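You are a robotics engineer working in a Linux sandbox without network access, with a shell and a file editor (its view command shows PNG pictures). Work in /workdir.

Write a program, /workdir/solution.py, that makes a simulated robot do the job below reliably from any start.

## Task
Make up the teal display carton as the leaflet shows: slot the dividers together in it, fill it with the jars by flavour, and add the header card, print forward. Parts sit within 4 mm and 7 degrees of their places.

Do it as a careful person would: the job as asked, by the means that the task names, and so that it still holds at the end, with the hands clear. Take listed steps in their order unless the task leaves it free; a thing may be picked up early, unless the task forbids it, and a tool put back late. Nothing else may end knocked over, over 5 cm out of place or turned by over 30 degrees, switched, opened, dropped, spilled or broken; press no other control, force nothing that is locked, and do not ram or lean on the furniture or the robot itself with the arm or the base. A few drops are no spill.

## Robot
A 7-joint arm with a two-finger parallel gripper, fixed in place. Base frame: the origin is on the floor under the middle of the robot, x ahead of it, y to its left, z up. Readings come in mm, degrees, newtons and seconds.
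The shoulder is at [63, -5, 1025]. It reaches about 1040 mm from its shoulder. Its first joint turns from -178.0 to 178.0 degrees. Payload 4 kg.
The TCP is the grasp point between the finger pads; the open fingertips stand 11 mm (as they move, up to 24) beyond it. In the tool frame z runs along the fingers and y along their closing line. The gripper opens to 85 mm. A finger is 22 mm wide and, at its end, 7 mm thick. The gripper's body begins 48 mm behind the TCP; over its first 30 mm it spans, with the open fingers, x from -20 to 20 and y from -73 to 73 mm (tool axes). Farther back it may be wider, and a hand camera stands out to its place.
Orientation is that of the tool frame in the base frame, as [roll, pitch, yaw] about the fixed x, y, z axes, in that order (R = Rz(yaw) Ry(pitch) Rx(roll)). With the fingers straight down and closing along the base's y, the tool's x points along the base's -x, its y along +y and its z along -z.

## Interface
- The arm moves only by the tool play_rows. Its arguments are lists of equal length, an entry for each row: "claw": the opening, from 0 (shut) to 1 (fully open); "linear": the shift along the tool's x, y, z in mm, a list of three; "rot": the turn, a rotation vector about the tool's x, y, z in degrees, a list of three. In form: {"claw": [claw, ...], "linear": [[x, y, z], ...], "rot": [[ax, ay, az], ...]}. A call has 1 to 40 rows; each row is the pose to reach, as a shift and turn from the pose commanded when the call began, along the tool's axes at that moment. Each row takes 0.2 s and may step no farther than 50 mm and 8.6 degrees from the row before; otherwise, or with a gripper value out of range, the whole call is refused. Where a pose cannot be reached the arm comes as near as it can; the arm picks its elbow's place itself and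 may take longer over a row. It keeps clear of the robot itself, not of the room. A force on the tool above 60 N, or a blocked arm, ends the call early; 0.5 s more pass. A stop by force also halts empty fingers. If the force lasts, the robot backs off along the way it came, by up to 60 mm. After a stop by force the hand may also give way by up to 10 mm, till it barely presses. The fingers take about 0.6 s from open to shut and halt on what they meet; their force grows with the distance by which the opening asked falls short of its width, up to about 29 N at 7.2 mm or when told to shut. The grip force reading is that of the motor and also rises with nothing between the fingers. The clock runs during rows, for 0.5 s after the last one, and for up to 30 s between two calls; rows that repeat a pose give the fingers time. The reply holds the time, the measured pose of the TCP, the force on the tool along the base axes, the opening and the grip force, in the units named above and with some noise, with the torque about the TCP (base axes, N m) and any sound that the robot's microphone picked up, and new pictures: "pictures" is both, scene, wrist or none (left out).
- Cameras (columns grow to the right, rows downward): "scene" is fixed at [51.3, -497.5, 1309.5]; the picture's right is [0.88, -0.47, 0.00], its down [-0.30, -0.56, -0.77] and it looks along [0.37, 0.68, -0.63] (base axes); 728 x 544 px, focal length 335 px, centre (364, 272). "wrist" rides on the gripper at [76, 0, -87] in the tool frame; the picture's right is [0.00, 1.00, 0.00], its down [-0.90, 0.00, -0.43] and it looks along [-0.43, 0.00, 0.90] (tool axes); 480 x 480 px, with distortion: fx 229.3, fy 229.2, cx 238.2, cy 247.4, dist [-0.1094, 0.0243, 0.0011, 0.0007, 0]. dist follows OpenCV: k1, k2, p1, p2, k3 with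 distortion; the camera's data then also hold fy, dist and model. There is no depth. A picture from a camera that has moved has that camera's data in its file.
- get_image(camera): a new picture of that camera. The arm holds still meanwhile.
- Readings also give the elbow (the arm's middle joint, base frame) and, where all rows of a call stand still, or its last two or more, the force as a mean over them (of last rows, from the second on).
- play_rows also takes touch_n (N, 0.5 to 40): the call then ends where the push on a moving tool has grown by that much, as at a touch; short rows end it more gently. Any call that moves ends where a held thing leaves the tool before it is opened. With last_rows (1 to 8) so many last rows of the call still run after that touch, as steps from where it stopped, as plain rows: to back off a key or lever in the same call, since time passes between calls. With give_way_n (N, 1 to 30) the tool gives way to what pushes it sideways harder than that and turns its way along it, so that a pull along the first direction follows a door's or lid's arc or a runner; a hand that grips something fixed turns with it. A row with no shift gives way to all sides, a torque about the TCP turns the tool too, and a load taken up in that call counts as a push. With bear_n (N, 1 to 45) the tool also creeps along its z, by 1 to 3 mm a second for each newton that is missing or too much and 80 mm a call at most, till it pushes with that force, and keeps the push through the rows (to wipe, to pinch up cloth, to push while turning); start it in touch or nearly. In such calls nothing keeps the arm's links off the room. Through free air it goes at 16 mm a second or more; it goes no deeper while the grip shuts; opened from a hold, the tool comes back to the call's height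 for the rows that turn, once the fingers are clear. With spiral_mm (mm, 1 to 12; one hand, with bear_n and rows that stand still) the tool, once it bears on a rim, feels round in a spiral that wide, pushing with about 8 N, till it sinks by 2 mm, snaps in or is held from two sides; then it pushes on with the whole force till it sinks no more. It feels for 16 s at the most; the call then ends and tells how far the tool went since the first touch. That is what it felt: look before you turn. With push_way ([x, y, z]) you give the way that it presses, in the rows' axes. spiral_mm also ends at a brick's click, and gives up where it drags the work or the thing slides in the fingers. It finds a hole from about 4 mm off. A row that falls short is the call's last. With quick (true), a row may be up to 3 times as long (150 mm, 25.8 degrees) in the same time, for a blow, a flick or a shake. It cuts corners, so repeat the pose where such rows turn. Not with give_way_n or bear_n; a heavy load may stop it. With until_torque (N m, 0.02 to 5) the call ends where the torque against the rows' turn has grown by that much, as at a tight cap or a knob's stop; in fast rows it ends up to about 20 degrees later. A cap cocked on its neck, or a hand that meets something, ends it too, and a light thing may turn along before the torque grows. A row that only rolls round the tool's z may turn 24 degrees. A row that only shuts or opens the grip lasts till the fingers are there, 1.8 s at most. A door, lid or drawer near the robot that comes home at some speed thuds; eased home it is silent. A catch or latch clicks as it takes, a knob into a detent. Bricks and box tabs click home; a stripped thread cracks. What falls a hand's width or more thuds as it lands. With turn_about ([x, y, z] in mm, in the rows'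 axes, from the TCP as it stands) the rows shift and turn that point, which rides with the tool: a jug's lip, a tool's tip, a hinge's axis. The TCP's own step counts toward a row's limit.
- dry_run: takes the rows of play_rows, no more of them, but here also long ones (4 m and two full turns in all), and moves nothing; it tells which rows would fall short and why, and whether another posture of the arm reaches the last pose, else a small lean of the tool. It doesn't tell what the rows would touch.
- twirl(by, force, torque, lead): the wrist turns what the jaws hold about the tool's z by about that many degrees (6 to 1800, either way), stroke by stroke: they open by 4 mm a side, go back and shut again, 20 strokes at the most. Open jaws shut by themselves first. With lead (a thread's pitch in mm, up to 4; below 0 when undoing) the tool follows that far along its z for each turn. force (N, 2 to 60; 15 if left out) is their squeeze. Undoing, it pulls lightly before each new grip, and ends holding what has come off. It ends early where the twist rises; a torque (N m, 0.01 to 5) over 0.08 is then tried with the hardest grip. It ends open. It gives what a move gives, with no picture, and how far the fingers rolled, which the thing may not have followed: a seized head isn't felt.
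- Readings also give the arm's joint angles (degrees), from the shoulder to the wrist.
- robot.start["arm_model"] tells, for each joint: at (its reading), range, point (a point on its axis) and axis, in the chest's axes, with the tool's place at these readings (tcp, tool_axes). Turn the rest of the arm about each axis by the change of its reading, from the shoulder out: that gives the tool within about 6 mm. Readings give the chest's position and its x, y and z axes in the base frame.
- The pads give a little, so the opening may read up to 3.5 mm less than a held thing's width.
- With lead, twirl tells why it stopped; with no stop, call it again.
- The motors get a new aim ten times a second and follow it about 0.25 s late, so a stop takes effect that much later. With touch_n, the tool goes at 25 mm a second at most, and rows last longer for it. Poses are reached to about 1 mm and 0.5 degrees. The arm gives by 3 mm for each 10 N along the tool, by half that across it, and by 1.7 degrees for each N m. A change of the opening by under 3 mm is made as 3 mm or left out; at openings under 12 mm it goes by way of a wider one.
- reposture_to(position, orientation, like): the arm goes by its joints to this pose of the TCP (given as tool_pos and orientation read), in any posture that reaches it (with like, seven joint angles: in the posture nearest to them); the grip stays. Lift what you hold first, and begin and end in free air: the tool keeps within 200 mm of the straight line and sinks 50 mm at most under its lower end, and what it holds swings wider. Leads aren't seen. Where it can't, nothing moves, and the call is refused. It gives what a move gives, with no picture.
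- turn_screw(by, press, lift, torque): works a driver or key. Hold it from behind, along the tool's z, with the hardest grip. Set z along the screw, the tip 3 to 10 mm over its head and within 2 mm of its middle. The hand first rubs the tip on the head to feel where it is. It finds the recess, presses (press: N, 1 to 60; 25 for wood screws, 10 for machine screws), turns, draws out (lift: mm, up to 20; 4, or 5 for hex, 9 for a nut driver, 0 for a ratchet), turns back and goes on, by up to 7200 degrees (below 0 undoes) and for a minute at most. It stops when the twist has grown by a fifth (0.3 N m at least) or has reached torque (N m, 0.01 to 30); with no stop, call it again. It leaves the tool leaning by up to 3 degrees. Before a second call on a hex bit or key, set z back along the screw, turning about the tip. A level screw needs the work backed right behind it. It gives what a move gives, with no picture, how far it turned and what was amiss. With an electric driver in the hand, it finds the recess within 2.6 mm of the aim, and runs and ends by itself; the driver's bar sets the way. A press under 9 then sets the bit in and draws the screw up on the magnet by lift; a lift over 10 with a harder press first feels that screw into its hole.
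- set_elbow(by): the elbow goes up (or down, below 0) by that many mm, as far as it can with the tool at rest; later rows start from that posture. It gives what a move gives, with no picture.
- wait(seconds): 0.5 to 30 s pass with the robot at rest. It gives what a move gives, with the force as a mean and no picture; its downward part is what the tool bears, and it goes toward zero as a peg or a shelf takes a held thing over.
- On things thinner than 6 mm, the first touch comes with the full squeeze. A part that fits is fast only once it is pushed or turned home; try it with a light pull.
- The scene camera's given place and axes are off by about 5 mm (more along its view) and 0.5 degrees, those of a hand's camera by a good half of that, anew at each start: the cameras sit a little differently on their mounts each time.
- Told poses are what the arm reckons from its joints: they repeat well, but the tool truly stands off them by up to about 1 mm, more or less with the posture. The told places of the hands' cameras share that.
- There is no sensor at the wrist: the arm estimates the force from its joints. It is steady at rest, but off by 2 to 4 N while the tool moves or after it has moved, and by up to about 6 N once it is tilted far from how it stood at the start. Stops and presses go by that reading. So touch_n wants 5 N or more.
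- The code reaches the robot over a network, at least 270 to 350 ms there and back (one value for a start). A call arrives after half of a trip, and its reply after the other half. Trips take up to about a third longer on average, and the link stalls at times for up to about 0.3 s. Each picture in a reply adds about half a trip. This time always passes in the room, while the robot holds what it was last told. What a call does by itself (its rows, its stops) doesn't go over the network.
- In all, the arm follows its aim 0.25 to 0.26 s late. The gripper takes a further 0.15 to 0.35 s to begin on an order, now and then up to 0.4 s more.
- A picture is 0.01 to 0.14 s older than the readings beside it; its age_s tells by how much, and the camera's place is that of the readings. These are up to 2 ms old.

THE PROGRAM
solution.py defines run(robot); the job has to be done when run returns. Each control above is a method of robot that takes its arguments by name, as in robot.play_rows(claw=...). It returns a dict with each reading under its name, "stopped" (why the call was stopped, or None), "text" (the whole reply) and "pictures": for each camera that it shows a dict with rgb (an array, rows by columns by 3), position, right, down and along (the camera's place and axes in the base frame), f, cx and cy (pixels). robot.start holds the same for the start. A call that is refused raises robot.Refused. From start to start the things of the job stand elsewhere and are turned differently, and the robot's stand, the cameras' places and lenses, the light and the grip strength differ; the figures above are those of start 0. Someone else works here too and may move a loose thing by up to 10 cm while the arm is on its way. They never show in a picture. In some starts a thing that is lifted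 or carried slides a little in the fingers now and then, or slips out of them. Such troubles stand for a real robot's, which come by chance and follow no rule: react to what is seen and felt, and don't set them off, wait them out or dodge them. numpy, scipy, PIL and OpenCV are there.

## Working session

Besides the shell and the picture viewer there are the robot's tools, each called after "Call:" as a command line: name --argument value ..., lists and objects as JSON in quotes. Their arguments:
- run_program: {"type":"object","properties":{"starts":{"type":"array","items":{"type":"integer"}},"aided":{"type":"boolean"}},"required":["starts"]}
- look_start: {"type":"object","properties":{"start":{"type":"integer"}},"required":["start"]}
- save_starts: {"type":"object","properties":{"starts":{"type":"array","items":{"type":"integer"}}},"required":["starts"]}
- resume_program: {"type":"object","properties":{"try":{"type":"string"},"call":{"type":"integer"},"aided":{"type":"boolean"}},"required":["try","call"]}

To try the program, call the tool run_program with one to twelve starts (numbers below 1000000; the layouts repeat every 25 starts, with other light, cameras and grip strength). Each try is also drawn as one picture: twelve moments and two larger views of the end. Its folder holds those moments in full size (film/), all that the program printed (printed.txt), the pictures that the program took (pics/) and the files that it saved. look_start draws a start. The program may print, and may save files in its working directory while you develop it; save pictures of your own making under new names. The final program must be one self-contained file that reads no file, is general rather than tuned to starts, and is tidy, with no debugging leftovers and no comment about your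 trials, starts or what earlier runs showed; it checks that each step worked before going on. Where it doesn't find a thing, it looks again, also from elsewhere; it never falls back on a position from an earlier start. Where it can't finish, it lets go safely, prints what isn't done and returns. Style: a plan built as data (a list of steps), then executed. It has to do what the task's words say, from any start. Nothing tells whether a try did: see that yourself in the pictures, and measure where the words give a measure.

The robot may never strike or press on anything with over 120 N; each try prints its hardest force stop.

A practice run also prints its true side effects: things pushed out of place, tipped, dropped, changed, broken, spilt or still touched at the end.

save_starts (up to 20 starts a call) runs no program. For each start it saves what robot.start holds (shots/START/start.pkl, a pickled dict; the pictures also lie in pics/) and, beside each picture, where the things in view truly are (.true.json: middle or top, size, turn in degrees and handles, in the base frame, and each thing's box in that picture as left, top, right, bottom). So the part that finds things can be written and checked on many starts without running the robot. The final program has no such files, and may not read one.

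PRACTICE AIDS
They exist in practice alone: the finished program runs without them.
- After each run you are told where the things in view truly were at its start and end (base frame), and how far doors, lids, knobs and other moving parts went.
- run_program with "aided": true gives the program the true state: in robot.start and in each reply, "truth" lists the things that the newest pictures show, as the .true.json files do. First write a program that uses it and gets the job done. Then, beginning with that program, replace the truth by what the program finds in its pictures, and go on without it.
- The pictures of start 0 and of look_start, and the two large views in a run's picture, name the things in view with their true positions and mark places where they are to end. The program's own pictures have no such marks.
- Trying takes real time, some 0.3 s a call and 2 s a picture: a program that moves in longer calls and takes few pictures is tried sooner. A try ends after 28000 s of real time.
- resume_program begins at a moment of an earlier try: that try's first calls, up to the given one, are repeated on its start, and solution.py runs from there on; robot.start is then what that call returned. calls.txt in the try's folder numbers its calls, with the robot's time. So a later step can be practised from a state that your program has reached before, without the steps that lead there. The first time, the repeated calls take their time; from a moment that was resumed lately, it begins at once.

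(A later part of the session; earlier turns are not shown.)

```bash
cd /workdir; wc -l src/*; cat build.py; cat dev/ed.py; cat src/g_packing.py
```

```text
  119 src/a_geometry.py
  139 src/b_things.py
  519 src/c_vision.py
  181 src/d_arm.py
  175 src/e_planning.py
  246 src/f_looking.py
  395 src/g_packing.py
   59 src/z_debug.py
 1833 total
import glob,sys,re
final='final' in sys.argv
src=''.join(open(f).read() for f in sorted(glob.glob('/workdir/src/[a-y]_*.py')))
if final: src=''.join(l for l in src.splitlines(True) if not l.rstrip().endswith('#dbg'))
else:
    src+=open('/workdir/src/z_debug.py').read()
    src+="DROP = dict(jar=0, card=0, most=6, rows=lambda n: (3, n - 4))\n"+''.join(f'DROP.update({a})\n' for a in sys.argv[1:])
compile(src,'solution.py','exec')
open('/workdir/solution.py','w').write(src.rstrip()+'\n'); print(len(src.splitlines()),'lines')
def sub(f,a,b,n=1):
    import glob
    f=glob.glob(f'/workdir/src/{f}_*.py')[0]
    s=open(f).read(); assert s.count(a)>=1,(f,a)
    if n==1: assert s.count(a)==1,(f,a,s.count(a))
    open(f,'w').write(s.replace(a,b))
def between(f,a,b,new):
    import glob
    f=glob.glob(f'/workdir/src/{f}_*.py')[0]
    s=open(f).read(); i=s.index(a); j=s.index(b,i+1) if b else len(s)
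    open(f,'w').write(s[:i]+new+s[j:])
# ------------------------------------------------------------------ packing

@dataclass
class Slot:
    """How a card is fed into a slot, one corner after the other."""
    depth: float
    span: float     # between the two corners
    sway: float     # each corner sways sideways so far as it sinks, until it catches
    lead: float     # the first corner keeps so far from its end of the slot,
    push: float     # and is then pushed so far against that end, to make room for the second
    snag: float     # a corner that is pushed up with this force has stayed on the rim
    flat: tuple     # a place beside the slot that bears the whole card

    def frame(self, along, first, second):
        """The card's frame from the slot's mouth, with each corner given as (across, height)."""
        (across, height), (yaw, cant) = np.add(first, second) / 2, np.degrees(np.subtract(second, first) / self.span)
        return pose((along, across, height), yaw, cant)

    def sinking(self):
        count = 65 if self.sway else 5
        return list(zip(self.sway * np.sin(np.arange(count) * np.pi / 4), np.linspace(2.5, -3.5, count)))

    def first_corner(self):
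        return ([self.frame(self.lead, (y, z), (y, z + 11)) for y, z in self.sinking()]
                + [self.frame(along, (0, -6), (0, 5)) for along in np.linspace(self.lead, -self.push, 7)])

    def second_corner(self, along):
        return ([self.frame(along, (0, -6), corner) for corner in self.sinking()]
                + [self.frame(along + 0.2 * self.push, (0, z), (0, z)) for z in (-6, -7.5, -9)])


SLOTS = {"brown": Slot(ENTRY, 174, 2.4, 1, 3, 3.3, (0, -4.5, 0)),
         "white": Slot(ENTRY, 164, 0.0, 4, 3, 3.3, (9, 8, 0)),
         "header": Slot(ENTRY, 160, 3.2, 6, 4, 5.0, (0, -4.0, 0))}
BLOCK_SLOT = Slot(BLOCK[2] - BLOCK_FLOOR, BLOCK[0], 3.2, 0, 0, 6.0, (0, 6, 0))
ATTEMPTS = 7


class Packer(Scout):
    """Carries out the steps of the plan."""

    def __init__(self, robot):
        super().__init__(robot)
        self.taken = None           # the part that was picked up and is not yet set down, as it stood before
        self.jams = 0               # how often it has failed to go in
        self.block_drawn = False
        self.carton_home = None     # where the carton stood before it was drawn nearer

    # Gripping and letting go.

    def rise(self, height, look=False):
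        self.arm.move(self.arm.within_reach(raised(self.arm.aim, height)), step=10, look=look)
        self.check_hold()

    def height_over(self, hand):
        return origin(self.arm.hand)[2] - origin(hand)[2]

    def grasp(self, hand, part):
        """Comes down on a part from above and shuts the fingers on it."""
        arm, width, opening = self.arm, part.size[1], self.arm.claw
        if not arm.lower(hand):
            self.rise(50)
            raise Setback(f"the fingers met something on their way to the {part.name}")
        arm.grip(0.0)
        dbg('grasp', part.name, arm.opening)  #dbg
        if not max(width - 5, 1.0) < arm.opening < width + 2.5:
            self.let_go(opening)
            raise Setback(f"the fingers did not shut on the {part.name}")

    def let_go(self, opening, look=False):
        self.arm.grip(opening)
        self.held = None
        self.rise(90 if look else 50, look)

    def leave_packed(self, goal, opening):
        """Lets go of a part in the carton and makes sure that it is in its place."""
        self.let_go(opening, look=True)
        self.bench.contents.append(goal)
        if not self.shown_packed(goal) and self.not_packed([goal]):
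            self.bench.contents.remove(goal)
            raise Setback(f"the {goal.name} is not in its place")
        self.taken = None

    def put_back(self):
        """Sets the held part down in the block or on the table."""
        arm, bench, part = self.arm, self.bench, self.taken
        if part.kind in CARDS:
            self.stow_card(SPARE_SLOTS if part.kind == "header" else [upright(part.seat)])
            return
        hand = part.seat @ inverse(self.held.seat)
        self.travel(raised(hand, JAR[2] + HOVER))
        arm.lower(raised(hand, -5), force=6)
        self.check_hold()
        self.let_go(JAR_OPENING)
        (bench.jars if part.seat[2, 2] > 0.99 else bench.strays).append(part)
        self.taken = None

    # Cards.

    def card_view(self, card):
        self.arm.claw = CARD_OPENING
        top = apply(self.bench.block @ card.seat, Z * (card.size[2] - 15))
        return self.inspect(top, yaw_of(self.bench.block) + np.array([90, 120, 60]), (22, 14), 230)

    def grasp_card(self, card, holder, seats, solids):
        """Measures a card in the block and grips it in a way that also suits one of the seats of a holder."""
        arm, bench = self.arm, self.bench
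        side = self.card_view(card)
        self.sight_block([side], card)
        grip = card_placing(arm, holder, seats, card_grips(arm, bench, card), solids)
        if grip.hand is None:
            raise Setback(f"the {card.name} is out of reach")
        above = card.size[2] + 38 - origin(grip.hand)[2]
        self.sight_block([side, self.travel(raised(bench.block @ card.seat @ grip.hand, above), look=True)], card)
        self.grasp(bench.block @ card.seat @ grip.hand, card)
        return grip

    def pick_card(self, kind, holder, seats):
        """Draws a card out of the block."""
        arm, bench, card = self.arm, self.bench, self.bench.card(kind)
        grip = self.grasp_card(card, holder, seats, bench.solids(card))
        hand = inverse(bench.block @ card.seat) @ arm.hand
        self.held = Part(kind, inverse(pose(origin(hand) * (1, 0, 1), angles(grip.hand)[0], angles(hand)[1])))
        self.taken, self.jams = card, 0
        bench.stock.remove(card)
        straight = bench.block @ upright(card.seat) @ grip.hand
        arm.play(arm.line(arm.aim, straight, 4) + arm.line(straight, raised(straight, 2 * BLOCK_SLOT.depth), 8))
        self.check_hold()

    def bring_card(self, holder, seats, slot):
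        """Carries the held card over the handiest of a holder's seats, which it returns, and takes a picture."""
        grip = card_placing(self.arm, holder, seats, [Grip(0, inverse(self.held.seat))], self.bench.solids())
        if grip.hand is None:
            raise Setback(f"the place for the {self.held.name} is out of reach")
        self.travel(raised(holder @ grip.seat @ grip.hand, slot.depth + HOVER + SAG), look=True)
        dbg('HELD', self.held.kind, self.arm.hand @ self.held.seat @ pose(Z * self.held.size[2] / 2))  #dbg
        return grip.seat

    def square_card(self, seat, slot, force=11):
        """Presses the held card's edge down beside a slot, which squares it and tells how far it has slid in the fingers."""
        hand = raised(seat, slot.depth) @ pose(slot.flat) @ inverse(self.held.seat)
        self.arm.lower(raised(hand, -10), step=2, force=force)
        self.check_hold()
        slid = self.height_over(hand)
        dbg('squared', slid)  #dbg
        self.rise(10 - min(slid, 0), look=True)
        if slid < -4:
            self.jams += 1
            raise Jam(f"the {self.held.name} sits askew in the fingers")
        self.held.seat = self.held.seat @ pose(-Z * slid)
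        if self.held.kind != "header":
            fit = fit_card(self.arm.view, self.held.solid(self.arm.hand))
            self.held.seat = self.held.seat @ (fit.frame if fit.share > 0.7 else pose())

    def feed(self, seat, slot, frames, unloaded, look=False):
        """Takes the held card through frames at a slot's mouth.  Tells whether it went freely."""
        arm = self.arm
        path = [raised(seat, slot.depth) @ frame @ inverse(self.held.seat) for frame in frames]
        went = arm.play(arm.line(arm.aim, path[0], 3, 1) + path, look, touch_n=11)
        self.check_hold()
        dbg('fed', arm.push - unloaded)  #dbg
        return went and arm.push - unloaded < slot.snag + 0.5 * self.jams

    def slot_in(self, locate, slot):
        """Feeds the held card into a slot and pushes it home.  locate gives the seat from the latest picture."""
        arm, unloaded = self.arm, self.arm.push
        slot = replace(slot, sway=max(slot.sway, 2.0 * bool(self.jams)) * (-1) ** self.jams)
        self.square_card(locate(), slot)
        seat = locate()
        if self.feed(seat, slot, slot.first_corner(), unloaded, look=True):
            seat = locate()
            along = origin(inverse(seat) @ arm.aim @ self.held.seat)[0] + 0.2 * slot.push
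            if along < 3 and self.feed(seat, slot, slot.second_corner(along), unloaded):
                arm.feel(raised(seat @ inverse(self.held.seat), -3.5), force=10)
                self.check_hold()
        short = self.height_over(seat @ inverse(self.held.seat))
        dbg('slot_in short', short)  #dbg
        if not -1.6 < short < 3:
            self.jams += 1
            self.rise(slot.depth + HOVER - short)
            raise Jam(f"the {self.held.name} did not go in")

    def add_card(self, goal):
        """A jam may turn a card in the fingers too far for the carton's narrow rim, so it is then squared on the block."""
        bench, slot = self.bench, SLOTS[goal.kind]
        if not self.held:
            self.pick_card(goal.kind, bench.carton, seats_of(goal))
        elif self.jams:
            seat = self.bring_card(bench.block, [upright(self.taken.seat)], BLOCK_SLOT)
            self.square_card(bench.block @ seat, BLOCK_SLOT, force=17)
        seat = self.bring_card(bench.carton, seats_of(goal), slot)
        self.slot_in(lambda: self.sight_carton() @ seat, slot)
        self.leave_packed(goal, CARD_OPENING)

    def stow_card(self, slots):
        """Stands the held card in one of the block's slots."""
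        bench, kind = self.bench, self.held.kind
        seat = self.bring_card(bench.block, slots, BLOCK_SLOT)
        self.slot_in(lambda: bench.block @ seat, BLOCK_SLOT)
        self.let_go(CARD_OPENING)
        bench.stock.append(Part(kind, seat))
        self.taken = None

    def set_header_aside(self):
        """Moves the header to the front of the block: next to it the hand has no room over the last divider."""
        if not self.held:
            if origin(self.bench.card("header").seat)[1] < -BLOCK_PITCH / 2:
                return
            self.pick_card("header", self.bench.block, SPARE_SLOTS)
        self.stow_card(SPARE_SLOTS)

    def draw_block(self):
        """Where the header is out of reach, draws the block a little nearer by the divider in its middle."""
        arm, bench = self.arm, self.bench
        pull, turn = (0, 0) if self.block_drawn else block_draw(arm, bench)
        dbg('block_draw', pull, turn)  #dbg
        if not pull:
            return
        card, path = bench.card("white"), block_path(bench.block, pull, turn)
        grip = self.grasp_card(card, path[-1], [card.seat], [])
        self.block_drawn = True
        arm.play([block @ card.seat @ grip.hand for block in path], touch_n=12)
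        block = arm.hand @ inverse(card.seat @ grip.hand)
        bench.block = pose((*origin(block)[:2], bench.table), yaw_of(block))
        self.let_go(CARD_OPENING)

    def find_card(self, goal):
        """Looks for a card that has left the fingers: in the block, then in its place in the carton."""
        bench, lost = self.bench, self.taken
        view = self.card_view(lost)
        cards = [Part(lost.kind, slot) for slot in bench.empty_slots()]
        shares = [fit_block([view], bench.block, bench.stock + [card], [])[2][-1] for card in cards]
        dbg('find_card', np.array(shares))  #dbg
        if max(shares) > 0.6:
            bench.stock.append(cards[int(np.argmax(shares))])
        elif goal and not self.not_packed([goal]):
            bench.contents.append(goal)
        else:
            raise Setback(f"the {lost.name} has fallen where it cannot be picked up")

    # Jars.

    def grasp_jar(self, jar, hand, opening, holder=np.eye(4)):
        """Measures a standing jar from close by and grips it.  Returns its frame."""
        self.arm.claw = JAR_OPENING
        shift = self.lid_shift(self.travel(raised(holder @ jar.seat @ hand @ pose(-15 * X), 55), look=True), jar, holder)
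        if shift is None:
            raise Setback(f"the {jar.name} is not where it was")
        if opening != JAR_OPENING:
            self.arm.grip(opening)
        self.grasp(pose(shift) @ holder @ jar.seat @ hand, jar)
        return pose(shift) @ holder @ jar.seat

    def pick_jar(self, goal):
        arm, bench = self.arm, self.bench
        for opening in (JAR_OPENING, JAR_RELEASE):
            grips = {jar: jar_grip(arm, bench, jar, goal, opening) for jar in bench.jars if jar.kind == goal.kind}
            jar = min(grips, key=grips.get, default=None)
            if jar and np.isfinite(grips[jar].cost):
                jar.seat = self.grasp_jar(jar, grips[jar].hand, opening)
                self.held, self.taken = Part(jar.kind, inverse(grips[jar].hand)), jar
                bench.jars.remove(jar)
                return
        raise Setback(f"no {goal.name} is within reach")

    def right_jar(self, jar, rooms):
        """Takes a stray jar to a free spot, if the hand finds one of the given amounts of room.  Tells whether it did."""
        arm, bench = self.arm, self.bench
        self.sight_stray(jar)
        grip = next((grip for room in rooms if (grip := rescue_grip(arm, bench, jar, room)).hand is not None), None)
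        dbg('rescue', *([grip.cost, grip.hand, jar.seat @ grip.hand, grip.seat, grip.seat @ grip.hand] if grip else []))  #dbg
        if grip is None:
            return False
        arm.claw = STRAY_OPENING
        self.travel(raised(jar.seat @ grip.hand, JAR[2]))
        self.grasp(jar.seat @ grip.hand, jar)
        self.held, self.taken = Part(jar.kind, inverse(grip.hand)), Part(jar.kind, grip.seat)
        bench.strays.remove(jar)
        self.put_back()
        return True

    def right_jars(self, goal):
        """Rights the stray jars.  One that is hemmed in, and neither needed yet nor in the way, may wait for more room."""
        bench, waiting = self.bench, []
        for _ in range(ATTEMPTS):
            for jar in [jar for jar in bench.strays if jar not in waiting]:
                needed = jar.kind == goal.kind and all(other.kind != goal.kind for other in bench.jars)
                if not self.right_jar(jar, (1, -4, -10) if needed or bench.on_carton(jar) else (1,)):
                    waiting.append(jar)
        if any(map(bench.on_carton, bench.strays)):
            raise Setback("a jar lies on the carton where it cannot be gripped")

    def add_jar(self, goal):
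        arm, bench = self.arm, self.bench
        if not self.held:
            self.right_jars(goal)
            self.pick_jar(goal)
        hold = inverse(self.held.seat)
        hand = goal.seat @ pose(yaw=jar_placing(arm, bench, goal, hold)[1]) @ hold
        self.travel(raised(bench.carton @ hand, JAR[2] + HOVER), look=True)
        dbg('HELD', self.held.kind, self.arm.hand @ self.held.seat @ pose(Z * self.held.size[2] / 2))  #dbg
        arm.lower(raised(self.sight_carton() @ hand, -1.5))
        self.check_hold()
        short = self.height_over(bench.carton @ hand)
        dbg('jar short', short)  #dbg
        if short > HOVER:
            self.rise(JAR[2] + HOVER - short)
            self.put_back()
            raise Jam(f"the {goal.name} did not go in")
        self.leave_packed(goal, JAR_RELEASE)

    # The carton.

    def drag_carton(self, shift):
        """Slides the filled carton over the table by its middle jar."""
        arm, bench = self.arm, self.bench
        jar = min((part for part in bench.contents if part.kind in COLUMNS), key=lambda p: np.linalg.norm(origin(p.seat)))
        hold = jar_hold(6)
        yaw = best_heading(arm, bench.carton @ jar.seat, hold, np.arange(0, 360, 7.5), JAR_RELEASE, bench.solids(jar), -1)[1]
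        self.grasp_jar(jar, pose(yaw=yaw) @ hold, JAR_RELEASE, bench.carton)
        start = arm.hand
        arm.feel(pose(shift + 2 * unit(shift) + Z) @ arm.aim, force=20)
        moved = (origin(arm.hand) - origin(start)) * (1, 1, 0)
        arm.move(pose(-2 * unit(shift) - Z) @ arm.aim)
        bench.carton = pose(moved - 2 * unit(shift)) @ bench.carton
        self.let_go(JAR_RELEASE)
        self.check_display()

    def draw_carton(self):
        shift = carton_draw(self.arm, self.bench)
        dbg('carton_draw', shift)  #dbg
        if shift.any():
            if self.carton_home is None:
                self.carton_home = origin(self.bench.carton)
            self.drag_carton(shift)

    def return_carton(self):
        if self.carton_home is not None and np.linalg.norm(self.carton_home - origin(self.bench.carton)) > 15:
            self.drag_carton(self.carton_home - origin(self.bench.carton))

    # Steps.

    def take_stock(self, goal):
        """Finds out afresh where things are.  A part may have fallen right into its place."""
        bench = self.bench
        if self.held and self.held.kind in CARDS:
            self.relocate_carton(origin(bench.carton))
            return
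        if self.held:
            self.put_back()
        self.withdraw()
        self.survey()
        if self.taken and self.taken.kind in CARDS:
            self.find_card(goal)
        self.taken = None
        for jar in list(bench.strays):
            if goal and gap(jar.seat, bench.carton @ goal.seat)[0] < 10 and not self.not_packed([goal]):
                bench.strays.remove(jar)
                bench.contents.append(goal)

    def do(self, step):
        """Tries a step until it has worked.  Tells whether it has."""
        dbg('=====', step.text)  #dbg
        unsure = False
        for _ in range(ATTEMPTS):
            try:
                if unsure and self.bench.block is not None:
                    self.take_stock(step.part)
                if step.part not in self.bench.contents:
                    getattr(self, step.action)(*[step.part] if step.part else [])
                return True
            except (Setback, self.robot.Refused) as setback:
                print(f"Could not {step.text}: {setback}")
                if "in sight" in str(setback) or "cannot be picked" in str(setback): return False  #dbg
                unsure = not isinstance(setback, Jam)
        return False

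    def stand_down(self):
        """Sets down whatever is still held and takes the hand clear."""
        try:
            if self.held:
                self.put_back()
        except (Setback, self.robot.Refused):
            self.arm.lower(raised(self.arm.aim, self.bench.table + 30 - origin(self.arm.aim)[2]), force=6)
            self.let_go(JAR_RELEASE)
        self.rise(max(self.bench.table + 320 - origin(self.arm.aim)[2], 0))


def run(robot):
    robot = Recorder(robot)  #dbg
    packer = Packer(robot)
    undone = list(itertools.dropwhile(packer.do, PLAN))
    packer.stand_down()
    print("Not done: " + "; ".join(step.text for step in undone) if undone else "The display is made up.")
```

```bash
cd /workdir; cat src/a_geometry.py src/b_things.py src/d_arm.py
```

```text
"""Makes up the drink mix display: dividers, jars by flavour, header card.

Lengths are in mm and angles in degrees.  A pose is a 4 x 4 matrix.  The frame of
a thing has its origin in the middle of its foot, x to its right, y to its back.
"""
import itertools
from dataclasses import dataclass, field, replace

import cv2
import numpy as np
from scipy.ndimage import gaussian_filter1d, maximum_filter
from scipy.optimize import least_squares
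from scipy.spatial.transform import Rotation


# ----------------------------------------------------------------- geometry

X, Y, Z = np.eye(3)


def wrap(angle):
    return (angle + 180.0) % 360.0 - 180.0


def unit(v):
    return v / np.maximum(np.linalg.norm(v, axis=-1, keepdims=True), 1e-9)


def heading(angle):
    a = np.radians(angle)
    return np.stack([np.cos(a), np.sin(a), np.zeros_like(a)], -1)


def bearing(v):
    return float(np.degrees(np.arctan2(v[1], v[0])))


def pose(place=(0, 0, 0), yaw=0.0, tilt=0.0, lean=0.0):
    """A frame turned about z, then leant about its x, then with its x tilted up."""
    (ca, ct, cl), (sa, st, sl) = (f(np.radians([yaw, tilt, lean])) for f in (np.cos, np.sin))
    frame = np.eye(4)
    frame[:3, :3] = (np.array([[ca, -sa, 0], [sa, ca, 0], [0, 0, 1]])
                     @ np.array([[1, 0, 0], [0, cl, -sl], [0, sl, cl]])
                     @ np.array([[ct, 0, -st], [0, 1, 0], [st, 0, ct]]))
    frame[:3, 3] = place
    return frame


def angles(frame):
    """The yaw, tilt and lean of a frame."""
    yaw, lean, dip = Rotation.from_matrix(frame[:3, :3]).as_euler("ZXY", degrees=True)
    return np.array([yaw, -dip, lean])


def origin(frame):
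    return frame[:3, 3]


def yaw_of(frame):
    return bearing(frame[:3, 0])


def inverse(frame):
    return np.linalg.inv(frame)


def apply(frame, points):
    return np.asarray(points, float) @ frame[:3, :3].T + origin(frame)


def raised(frame, height):
    return pose(Z * height) @ frame


def turn_of(frame):
    return Rotation.from_matrix(frame[:3, :3]).as_rotvec(degrees=True)


def twist(shift, turn):
    frame = pose(shift)
    frame[:3, :3] = Rotation.from_rotvec(turn, degrees=True).as_matrix()
    return frame


def gap(a, b):
    """The distance and the angle between two poses."""
    step = inverse(a) @ b
    return np.linalg.norm(origin(step)), np.linalg.norm(turn_of(step))


@dataclass(eq=False)
class Solid:
    """A box standing on its frame's origin, with its upright edges rounded."""
    frame: np.ndarray
    size: tuple
    rounding: float = 0.0

    def distance(self, points):
        half = np.array(self.size) / 2
        local = np.abs((points - origin(self.frame)) @ self.frame[:3, :3] - Z * half[2]) - half
        x, y, z = local[..., 0] + self.rounding, local[..., 1] + self.rounding, local[..., 2]
        side = np.hypot(np.maximum(x, 0), np.maximum(y, 0)) + np.minimum(np.maximum(x, y), 0) - self.rounding
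        return np.hypot(np.maximum(side, 0), np.maximum(z, 0)) + np.minimum(np.maximum(side, z), 0)


def room_at(points, solids):
    """The distance from each point to the nearest solid."""
    return np.min([solid.distance(points) for solid in solids], 0)


def clearance(points, solids, ample=30.0):
    """The least distance between points and solids, as far as it is less than ample."""
    least = ample
    for solid in solids:
        low = points[points[:, 2] < origin(solid.frame)[2] + solid.size[2] + ample]
        least = solid.distance(low).min(initial=least)
    return least


# --------------------------------------------------------- things and plan

TABLE = 740.0                   # nominal height of the table top
CARTON = (186.0, 184.0, 54.0)
CARTON_FLOOR = 4.0
CELL = 57.0                     # pitch of the cells
GRID_Y = -4.0                   # middle of the cells in the carton
INSIDE = 84.0                   # half the width of the carton's inside
HEADER_Y = 86.0                 # the slot in the back wall
SLOT = 4.0                      # width of grooves and slots
BLOCK = (100.0, 200.0, 22.0)    # the slotted block that holds the cards
BLOCK_PITCH, BLOCK_FLOOR = 41.0, 6.0
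JAR = (50.0, 50.0, 84.0)
LID_RADIUS = 24.0
CARDS = {"brown": (178.0, 3.0, 50.0), "white": (166.0, 3.0, 50.0), "header": (160.0, 3.0, 150.0)}
KIT = ("brown", "brown", "white", "white", "header")    # in the block, front to back
LID_HUES = {"orange": 38.0, "lemon": 57.0, "guava": 123.0}


def block_slot(index):
    return pose((0, (index - 2) * BLOCK_PITCH, BLOCK_FLOOR))


def leaning(seat, lean):
    """A card's frame in the block, leant about the middle of its slot."""
    middle = Z * (BLOCK[2] - BLOCK_FLOOR) / 2
    return seat @ pose(middle, lean=lean) @ pose(-middle)


def upright(seat):
    return leaning(seat, -angles(seat)[2])


@dataclass(eq=False)
class Part:
    """A card or a jar, with its frame in whatever holds it: the block, the carton, the hand or the table."""
    kind: str
    seat: np.ndarray

    @property
    def size(self):
        return CARDS.get(self.kind, JAR)

    @property
    def name(self):
        return f"{self.kind} {'card' if self.kind in CARDS else 'jar'}"

    @property
    def middle(self):
        return apply(self.seat, Z * self.size[2] / 2)

    def solid(self, holder=np.eye(4)):
        return Solid(holder @ self.seat, self.size, 0.0 if self.kind in CARDS else JAR[0] / 2)


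@dataclass
class Step:
    """A line of the plan: what it says, the Packer's method that does it and the part as it ends in the carton."""
    text: str
    action: str
    part: Part = None


def packed(kind, x, y, yaw=0.0):
    return Part(kind, pose((x, y, CARTON_FLOOR), yaw))


ROWS = {"back": GRID_Y + CELL, "middle": GRID_Y, "front": GRID_Y - CELL}
COLUMNS = {"orange": -CELL, "lemon": 0.0, "guava": CELL}
SPARE_SLOTS = [block_slot(0), block_slot(1)]
HEADER = packed("header", 0, HEADER_Y)

PLAN = [
    Step("find the carton", "measure_carton"),
    Step("find the cards and the jars", "survey"),
    Step("slot in the back brown divider", "add_card", packed("brown", 0, GRID_Y + CELL / 2)),
    Step("slot in the front brown divider", "add_card", packed("brown", 0, GRID_Y - CELL / 2)),
    Step("bring the header within reach", "draw_block"),
    Step("slot in the left white divider", "add_card", packed("white", -CELL / 2, GRID_Y, 90)),
    Step("set the header aside to make room for the hand", "set_header_aside"),
    Step("slot in the right white divider", "add_card", packed("white", CELL / 2, GRID_Y, 90)),
    *(Step(f"put the {flavour} jar in the {row} row", "add_jar", packed(flavour, x, y))
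      for row, y in ROWS.items() for flavour, x in COLUMNS.items()),
    Step("check the jars", "check_display"),
    Step("bring the header's slot within reach", "draw_carton"),
    Step("add the header card, print forward", "add_card", HEADER),
    Step("put the carton back", "return_carton"),
    Step("check the display", "check_display"),
]


@dataclass
class Bench:
    """Where the things were last seen."""
    carton: np.ndarray = None
    block: np.ndarray = None
    stock: list = field(default_factory=lambda: [Part(kind, block_slot(k)) for k, kind in enumerate(KIT)])
    jars: list = field(default_factory=list)        # standing on the table
    strays: list = field(default_factory=list)      # jars that have come to rest in any other way
    spots: list = field(default_factory=list)       # where the jars stood at first
    contents: list = field(default_factory=list)

    @property
    def table(self):
        return TABLE if self.carton is None else origin(self.carton)[2]

    def card(self, kind):
        """The foremost card of a kind in the block."""
        return min((card for card in self.stock if card.kind == kind), key=lambda card: origin(card.seat)[1])

    def empty_slots(self):
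        return [slot for slot in map(block_slot, range(len(KIT)))
                if all(gap(slot, card.seat)[0] > BLOCK_PITCH / 2 for card in self.stock)]

    def missing(self):
        """The flavours of the jars that are not accounted for."""
        kinds = [part.kind for part in self.contents + self.jars + self.strays]
        return [flavour for flavour in COLUMNS for _ in range(len(ROWS) - kinds.count(flavour))]

    def on_carton(self, jar):
        return Solid(self.carton, (*CARTON[:2], 300)).distance(jar.middle) < JAR[0] / 3

    def parts(self, without=None):
        groups = ((self.carton, self.contents), (self.block, self.stock), (np.eye(4), self.jars + self.strays))
        return [part.solid(holder) for holder, parts in groups if holder is not None
                for part in parts if part is not without]

    def walls(self):
        wide, deep, tall = CARTON
        side, back, front = wide / 2 - INSIDE, deep / 2 - GRID_Y - INSIDE, deep / 2 + GRID_Y - INSIDE
        return [Solid(self.carton @ pose((x, y, 0)), (*size, tall)) for x, y, size in (
            ((side - wide) / 2, 0, (side, deep)), ((wide - side) / 2, 0, (side, deep)),
            (0, (deep - back) / 2, (wide, back)), (0, (front - deep) / 2, (wide, front)))]

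    def solids(self, without=None):
        return (self.parts(without) + ([] if self.carton is None else self.walls())
                + ([] if self.block is None else [Solid(self.block, BLOCK)]))


# ---------------------------------------------------------------------- arm

# The hand's frame is the tool's turned over: x to the camera's side, z to the wrist.
TURN_OVER = np.diag([1.0, -1.0, -1.0, 1.0])
FULL_OPEN = 85.0


class Setback(Exception):
    """A step did not work; it may be tried again after a fresh look at the bench."""


class Jam(Setback):
    """A part did not go in; it may be tried again at once."""


def fingertip(opening):
    """How far the fingertips stand beyond the TCP."""
    return np.sqrt(57.15 ** 2 - (opening / 2 - 5) ** 2) - 32.7


def strokes(corners, spacing):
    """Points along the lines from corner to corner."""
    corners = np.asarray(corners, float)
    return np.vstack([np.linspace(a, b, 2 + int(np.linalg.norm(b - a) / spacing)) for a, b in zip(corners, corners[1:])])


def box_points(low, high, spacing):
    corners = list(itertools.product(*zip(low, high)))
    return np.vstack([strokes(pair, spacing) for pair in itertools.combinations(corners, 2)
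                      if np.count_nonzero(np.subtract(*pair)) == 1])


def hand_points(opening):
    """The outline of the fingers, their linkage, the camera and the wrist in the hand's frame."""
    half, tip = opening / 2, fingertip(opening)
    swing = np.radians(33.6) - np.arcsin((half - 5) / 57.15)
    knuckle = (13.5, 38.6 + 31.8 * np.cos(swing), 83.6 - 31.8 * np.sin(swing))
    finger = strokes([(0, half, -tip), (11, half, -tip), (11, half + 7.5, -tip), (0, half + 7.5, -tip),
                      (11, half + 7.5, -tip), (11, half + 8, 32 - tip), (13.5, half + 13, 37 - tip),
                      (13.5, half + 24.5, 45 - tip), knuckle, (13.5, knuckle[1], 100)], 3)
    parts = [finger * (sx, sy, 1) for sx in (-1, 1) for sy in (-1, 1)]
    parts += [box_points(low, high, 6) for low, high in (((58, -22, 78), (104, 22, 122)), ((30, -48, 130), (85, 48, 165)),
                                                         ((-65, -18, 72), (-35, 18, 130)))]
    parts += [heading(np.arange(0, 360, 10)) * radius + Z * z
              for z, radius in ((68, 36), (85, 39), (105, 39), (135, 47), (170, 47), (220, 47), (265, 55), (310, 65))]
    return np.vstack(parts)


class Arm:
    """Moves the hand to poses in the base frame and keeps the latest readings."""

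    def __init__(self, robot):
        self.robot = robot
        model = robot.start["arm_model"]
        joints = np.array(model["point"] + [model["tcp"]], float)
        self.shoulder = np.array(robot.start["chest position"]) + (*joints[0, :2], joints[1, 2])
        self.upper, self.fore, self.neck = (np.linalg.norm(joints[k + 2] - joints[k]) for k in (1, 3, 5))
        self.correction = np.eye(4)
        self.take(robot.start)
        self.aim, self.claw = self.hand, min(self.opening, FULL_OPEN)
        self.mount = inverse(self.hand) @ self.look().told

    def take(self, reply):
        self.reply, self.opening, self.push = reply, reply["opening"], reply["wrist_force"][2]
        self.hand = pose(reply["tool_pos"])
        self.hand[:3, :3] = Rotation.from_euler("xyz", reply["orientation"], degrees=True).as_matrix()
        self.hand = self.hand @ TURN_OVER
        if "wrist" in reply.get("pictures", {}):
            self.view = View(reply["pictures"]["wrist"], self.opening, self.correction)

    def azimuth(self, place):
        return bearing(place - self.shoulder)

    def wrist(self, hand):
        """The wrist's middle, from the shoulder."""
        return apply(hand, Z * self.neck) - self.shoulder

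    def spare_reach(self, hand):
        return self.upper + self.fore - 11 - np.linalg.norm(self.wrist(hand))

    def strain(self, hand):
        """How awkward a pose is with the elbow up; infinite where it is out of reach."""
        spare, wrist = self.spare_reach(hand), self.wrist(hand)
        span = np.linalg.norm(wrist)
        if spare < 0 or span < 255:
            return np.inf
        out = wrist / span
        along = (span ** 2 + self.upper ** 2 - self.fore ** 2) / (2 * span)
        elbow = out * along + unit(Z - out * out[2]) * np.sqrt(self.upper ** 2 - along ** 2)
        forearm = unit(wrist - elbow) @ hand[:3, :3]
        bend, roll = np.degrees(np.arccos(-forearm[2])), abs(bearing(forearm))
        if bend > 114 or roll > 162:
            return np.inf
        return max(0, 30 - spare) / 10 + max(0, 30 - bend) / 4 + max(0, bend - 100) / 7 + (roll / 110) ** 4

    def within_reach(self, hand):
        """The pose, drawn toward the robot as far as is needed to reach it."""
        while self.spare_reach(hand) < 0 and np.linalg.norm(self.wrist(hand)[:2]) > 300:
            hand = pose(-2 * unit(self.wrist(hand) * (1, 1, 0))) @ hand
        return hand

    def viewpoint(self, target, yaw, slant, distance):
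        """The pose that shows a target clear of the fingers, along a line of sight that slants toward yaw."""
        sight = unit(self.mount[:3, :3] @ (0, -0.25, 1))
        hand = pose(yaw=yaw, tilt=slant - np.degrees(np.arcsin(sight[0])))
        return pose(target - apply(hand, origin(self.mount) + sight * distance)) @ hand

    def line(self, start, end, step=40.0, turn=7.5):
        """Poses from start to end, turning the way that keeps the last joint off its stop."""
        ends = []
        for hand in (start, end):
            yaw, tilt, lean = angles(hand)
            outward = self.azimuth(origin(hand))
            ends.append(np.array([*origin(hand), outward + wrap(yaw - outward), tilt, lean]))
        change = ends[1] - ends[0]
        count = int(np.ceil(max(np.linalg.norm(change[:3]) / step, np.linalg.norm(change[3:]) / turn) - 1e-6))
        return [pose(v[:3], *v[3:]) for v in np.linspace(*ends, count + 1)[1:]]

    def play(self, poses, look=False, **options):
        """Goes through the poses, one a row.  Tells whether it got to the last."""
        poses = list(poses) or [self.aim]
        poses += poses[-1:] * (2 if look else 0)
        for first in range(0, len(poses), 40):
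            rows = poses[first:first + 40]
            steps = [TURN_OVER @ inverse(self.aim) @ hand @ TURN_OVER for hand in rows]
            if look and first + 40 >= len(poses):
                options["pictures"] = "wrist"
            self.take(self.robot.play_rows(claw=[self.claw / FULL_OPEN] * len(rows),
                                           linear=[origin(step).tolist() for step in steps],
                                           rot=[turn_of(step).tolist() for step in steps], **options))
            miss = inverse(rows[-1]) @ self.hand
            dbg('      miss', origin(miss), turn_of(miss))  #dbg
            if self.reply["stopped"] or np.linalg.norm(origin(miss)) > 4 or np.linalg.norm(turn_of(miss)) > 2:
                self.aim = self.hand
                return False
            self.aim = rows[-1] @ twist(0.2 * origin(miss), 0.2 * turn_of(miss))
        return True

    def move(self, goal, step=40.0, turn=7.5, **options):
        return self.play(self.line(self.aim, goal, step, turn), **options)

    def feel(self, goal, force=8.0, **options):
        """A slow move that ends at a touch."""
        return self.move(goal, step=4.0, turn=2.0, touch_n=force, **options)

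    def lower(self, goal, step=4.0, force=8.0):
        """Goes over a goal and slowly down to it, ending at a touch."""
        over = raised(goal, origin(self.aim)[2] - origin(goal)[2])
        return self.play(self.line(self.aim, over, 4.0, 2.0) + [over] + self.line(over, goal, step), touch_n=force)

    def grip(self, opening, look=False):
        self.claw = opening
        self.play([self.aim] * 2, look)

    def look(self):
        self.view = View(self.robot.get_image(camera="wrist")["pictures"]["wrist"], self.opening, self.correction)
        return self.view

    def contorted(self):
        joints = self.reply["joint angles"]
        return abs(joints[2]) > 60 or joints[5] < 0

    def raise_elbow(self):
        """Brings the elbow back up where it has swung far to one side."""
        out, elbow = unit(self.wrist(self.hand)), np.array(self.reply["elbow"]) - self.shoulder
        swung, up = elbow - out * (elbow @ out), unit(Z - out * out[2])
        if unit(swung) @ up < 0.8 and abs(self.reply["joint angles"][6]) < 110:
            self.take(self.robot.set_elbow(by=float(np.linalg.norm(swung) * up[2] - swung[2])))

    def face(self, azimuth):
        """Takes the ready posture: elbow up, hand high and the last joint in mid range."""
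        ready = pose(self.shoulder + heading(azimuth) * 400 + Z * 65, azimuth)
        turned = Rotation.from_matrix((ready @ TURN_OVER)[:3, :3]).as_euler("xyz", degrees=True)
        try:
            self.take(self.robot.reposture_to(position=origin(ready).tolist(), orientation=turned.tolist(),
                                              like=[azimuth, 15, 0, 80, 0, 85, 0]))
            self.aim = ready if gap(ready, self.hand)[0] < 2 else self.hand
        except self.robot.Refused:
            self.move(ready)
```

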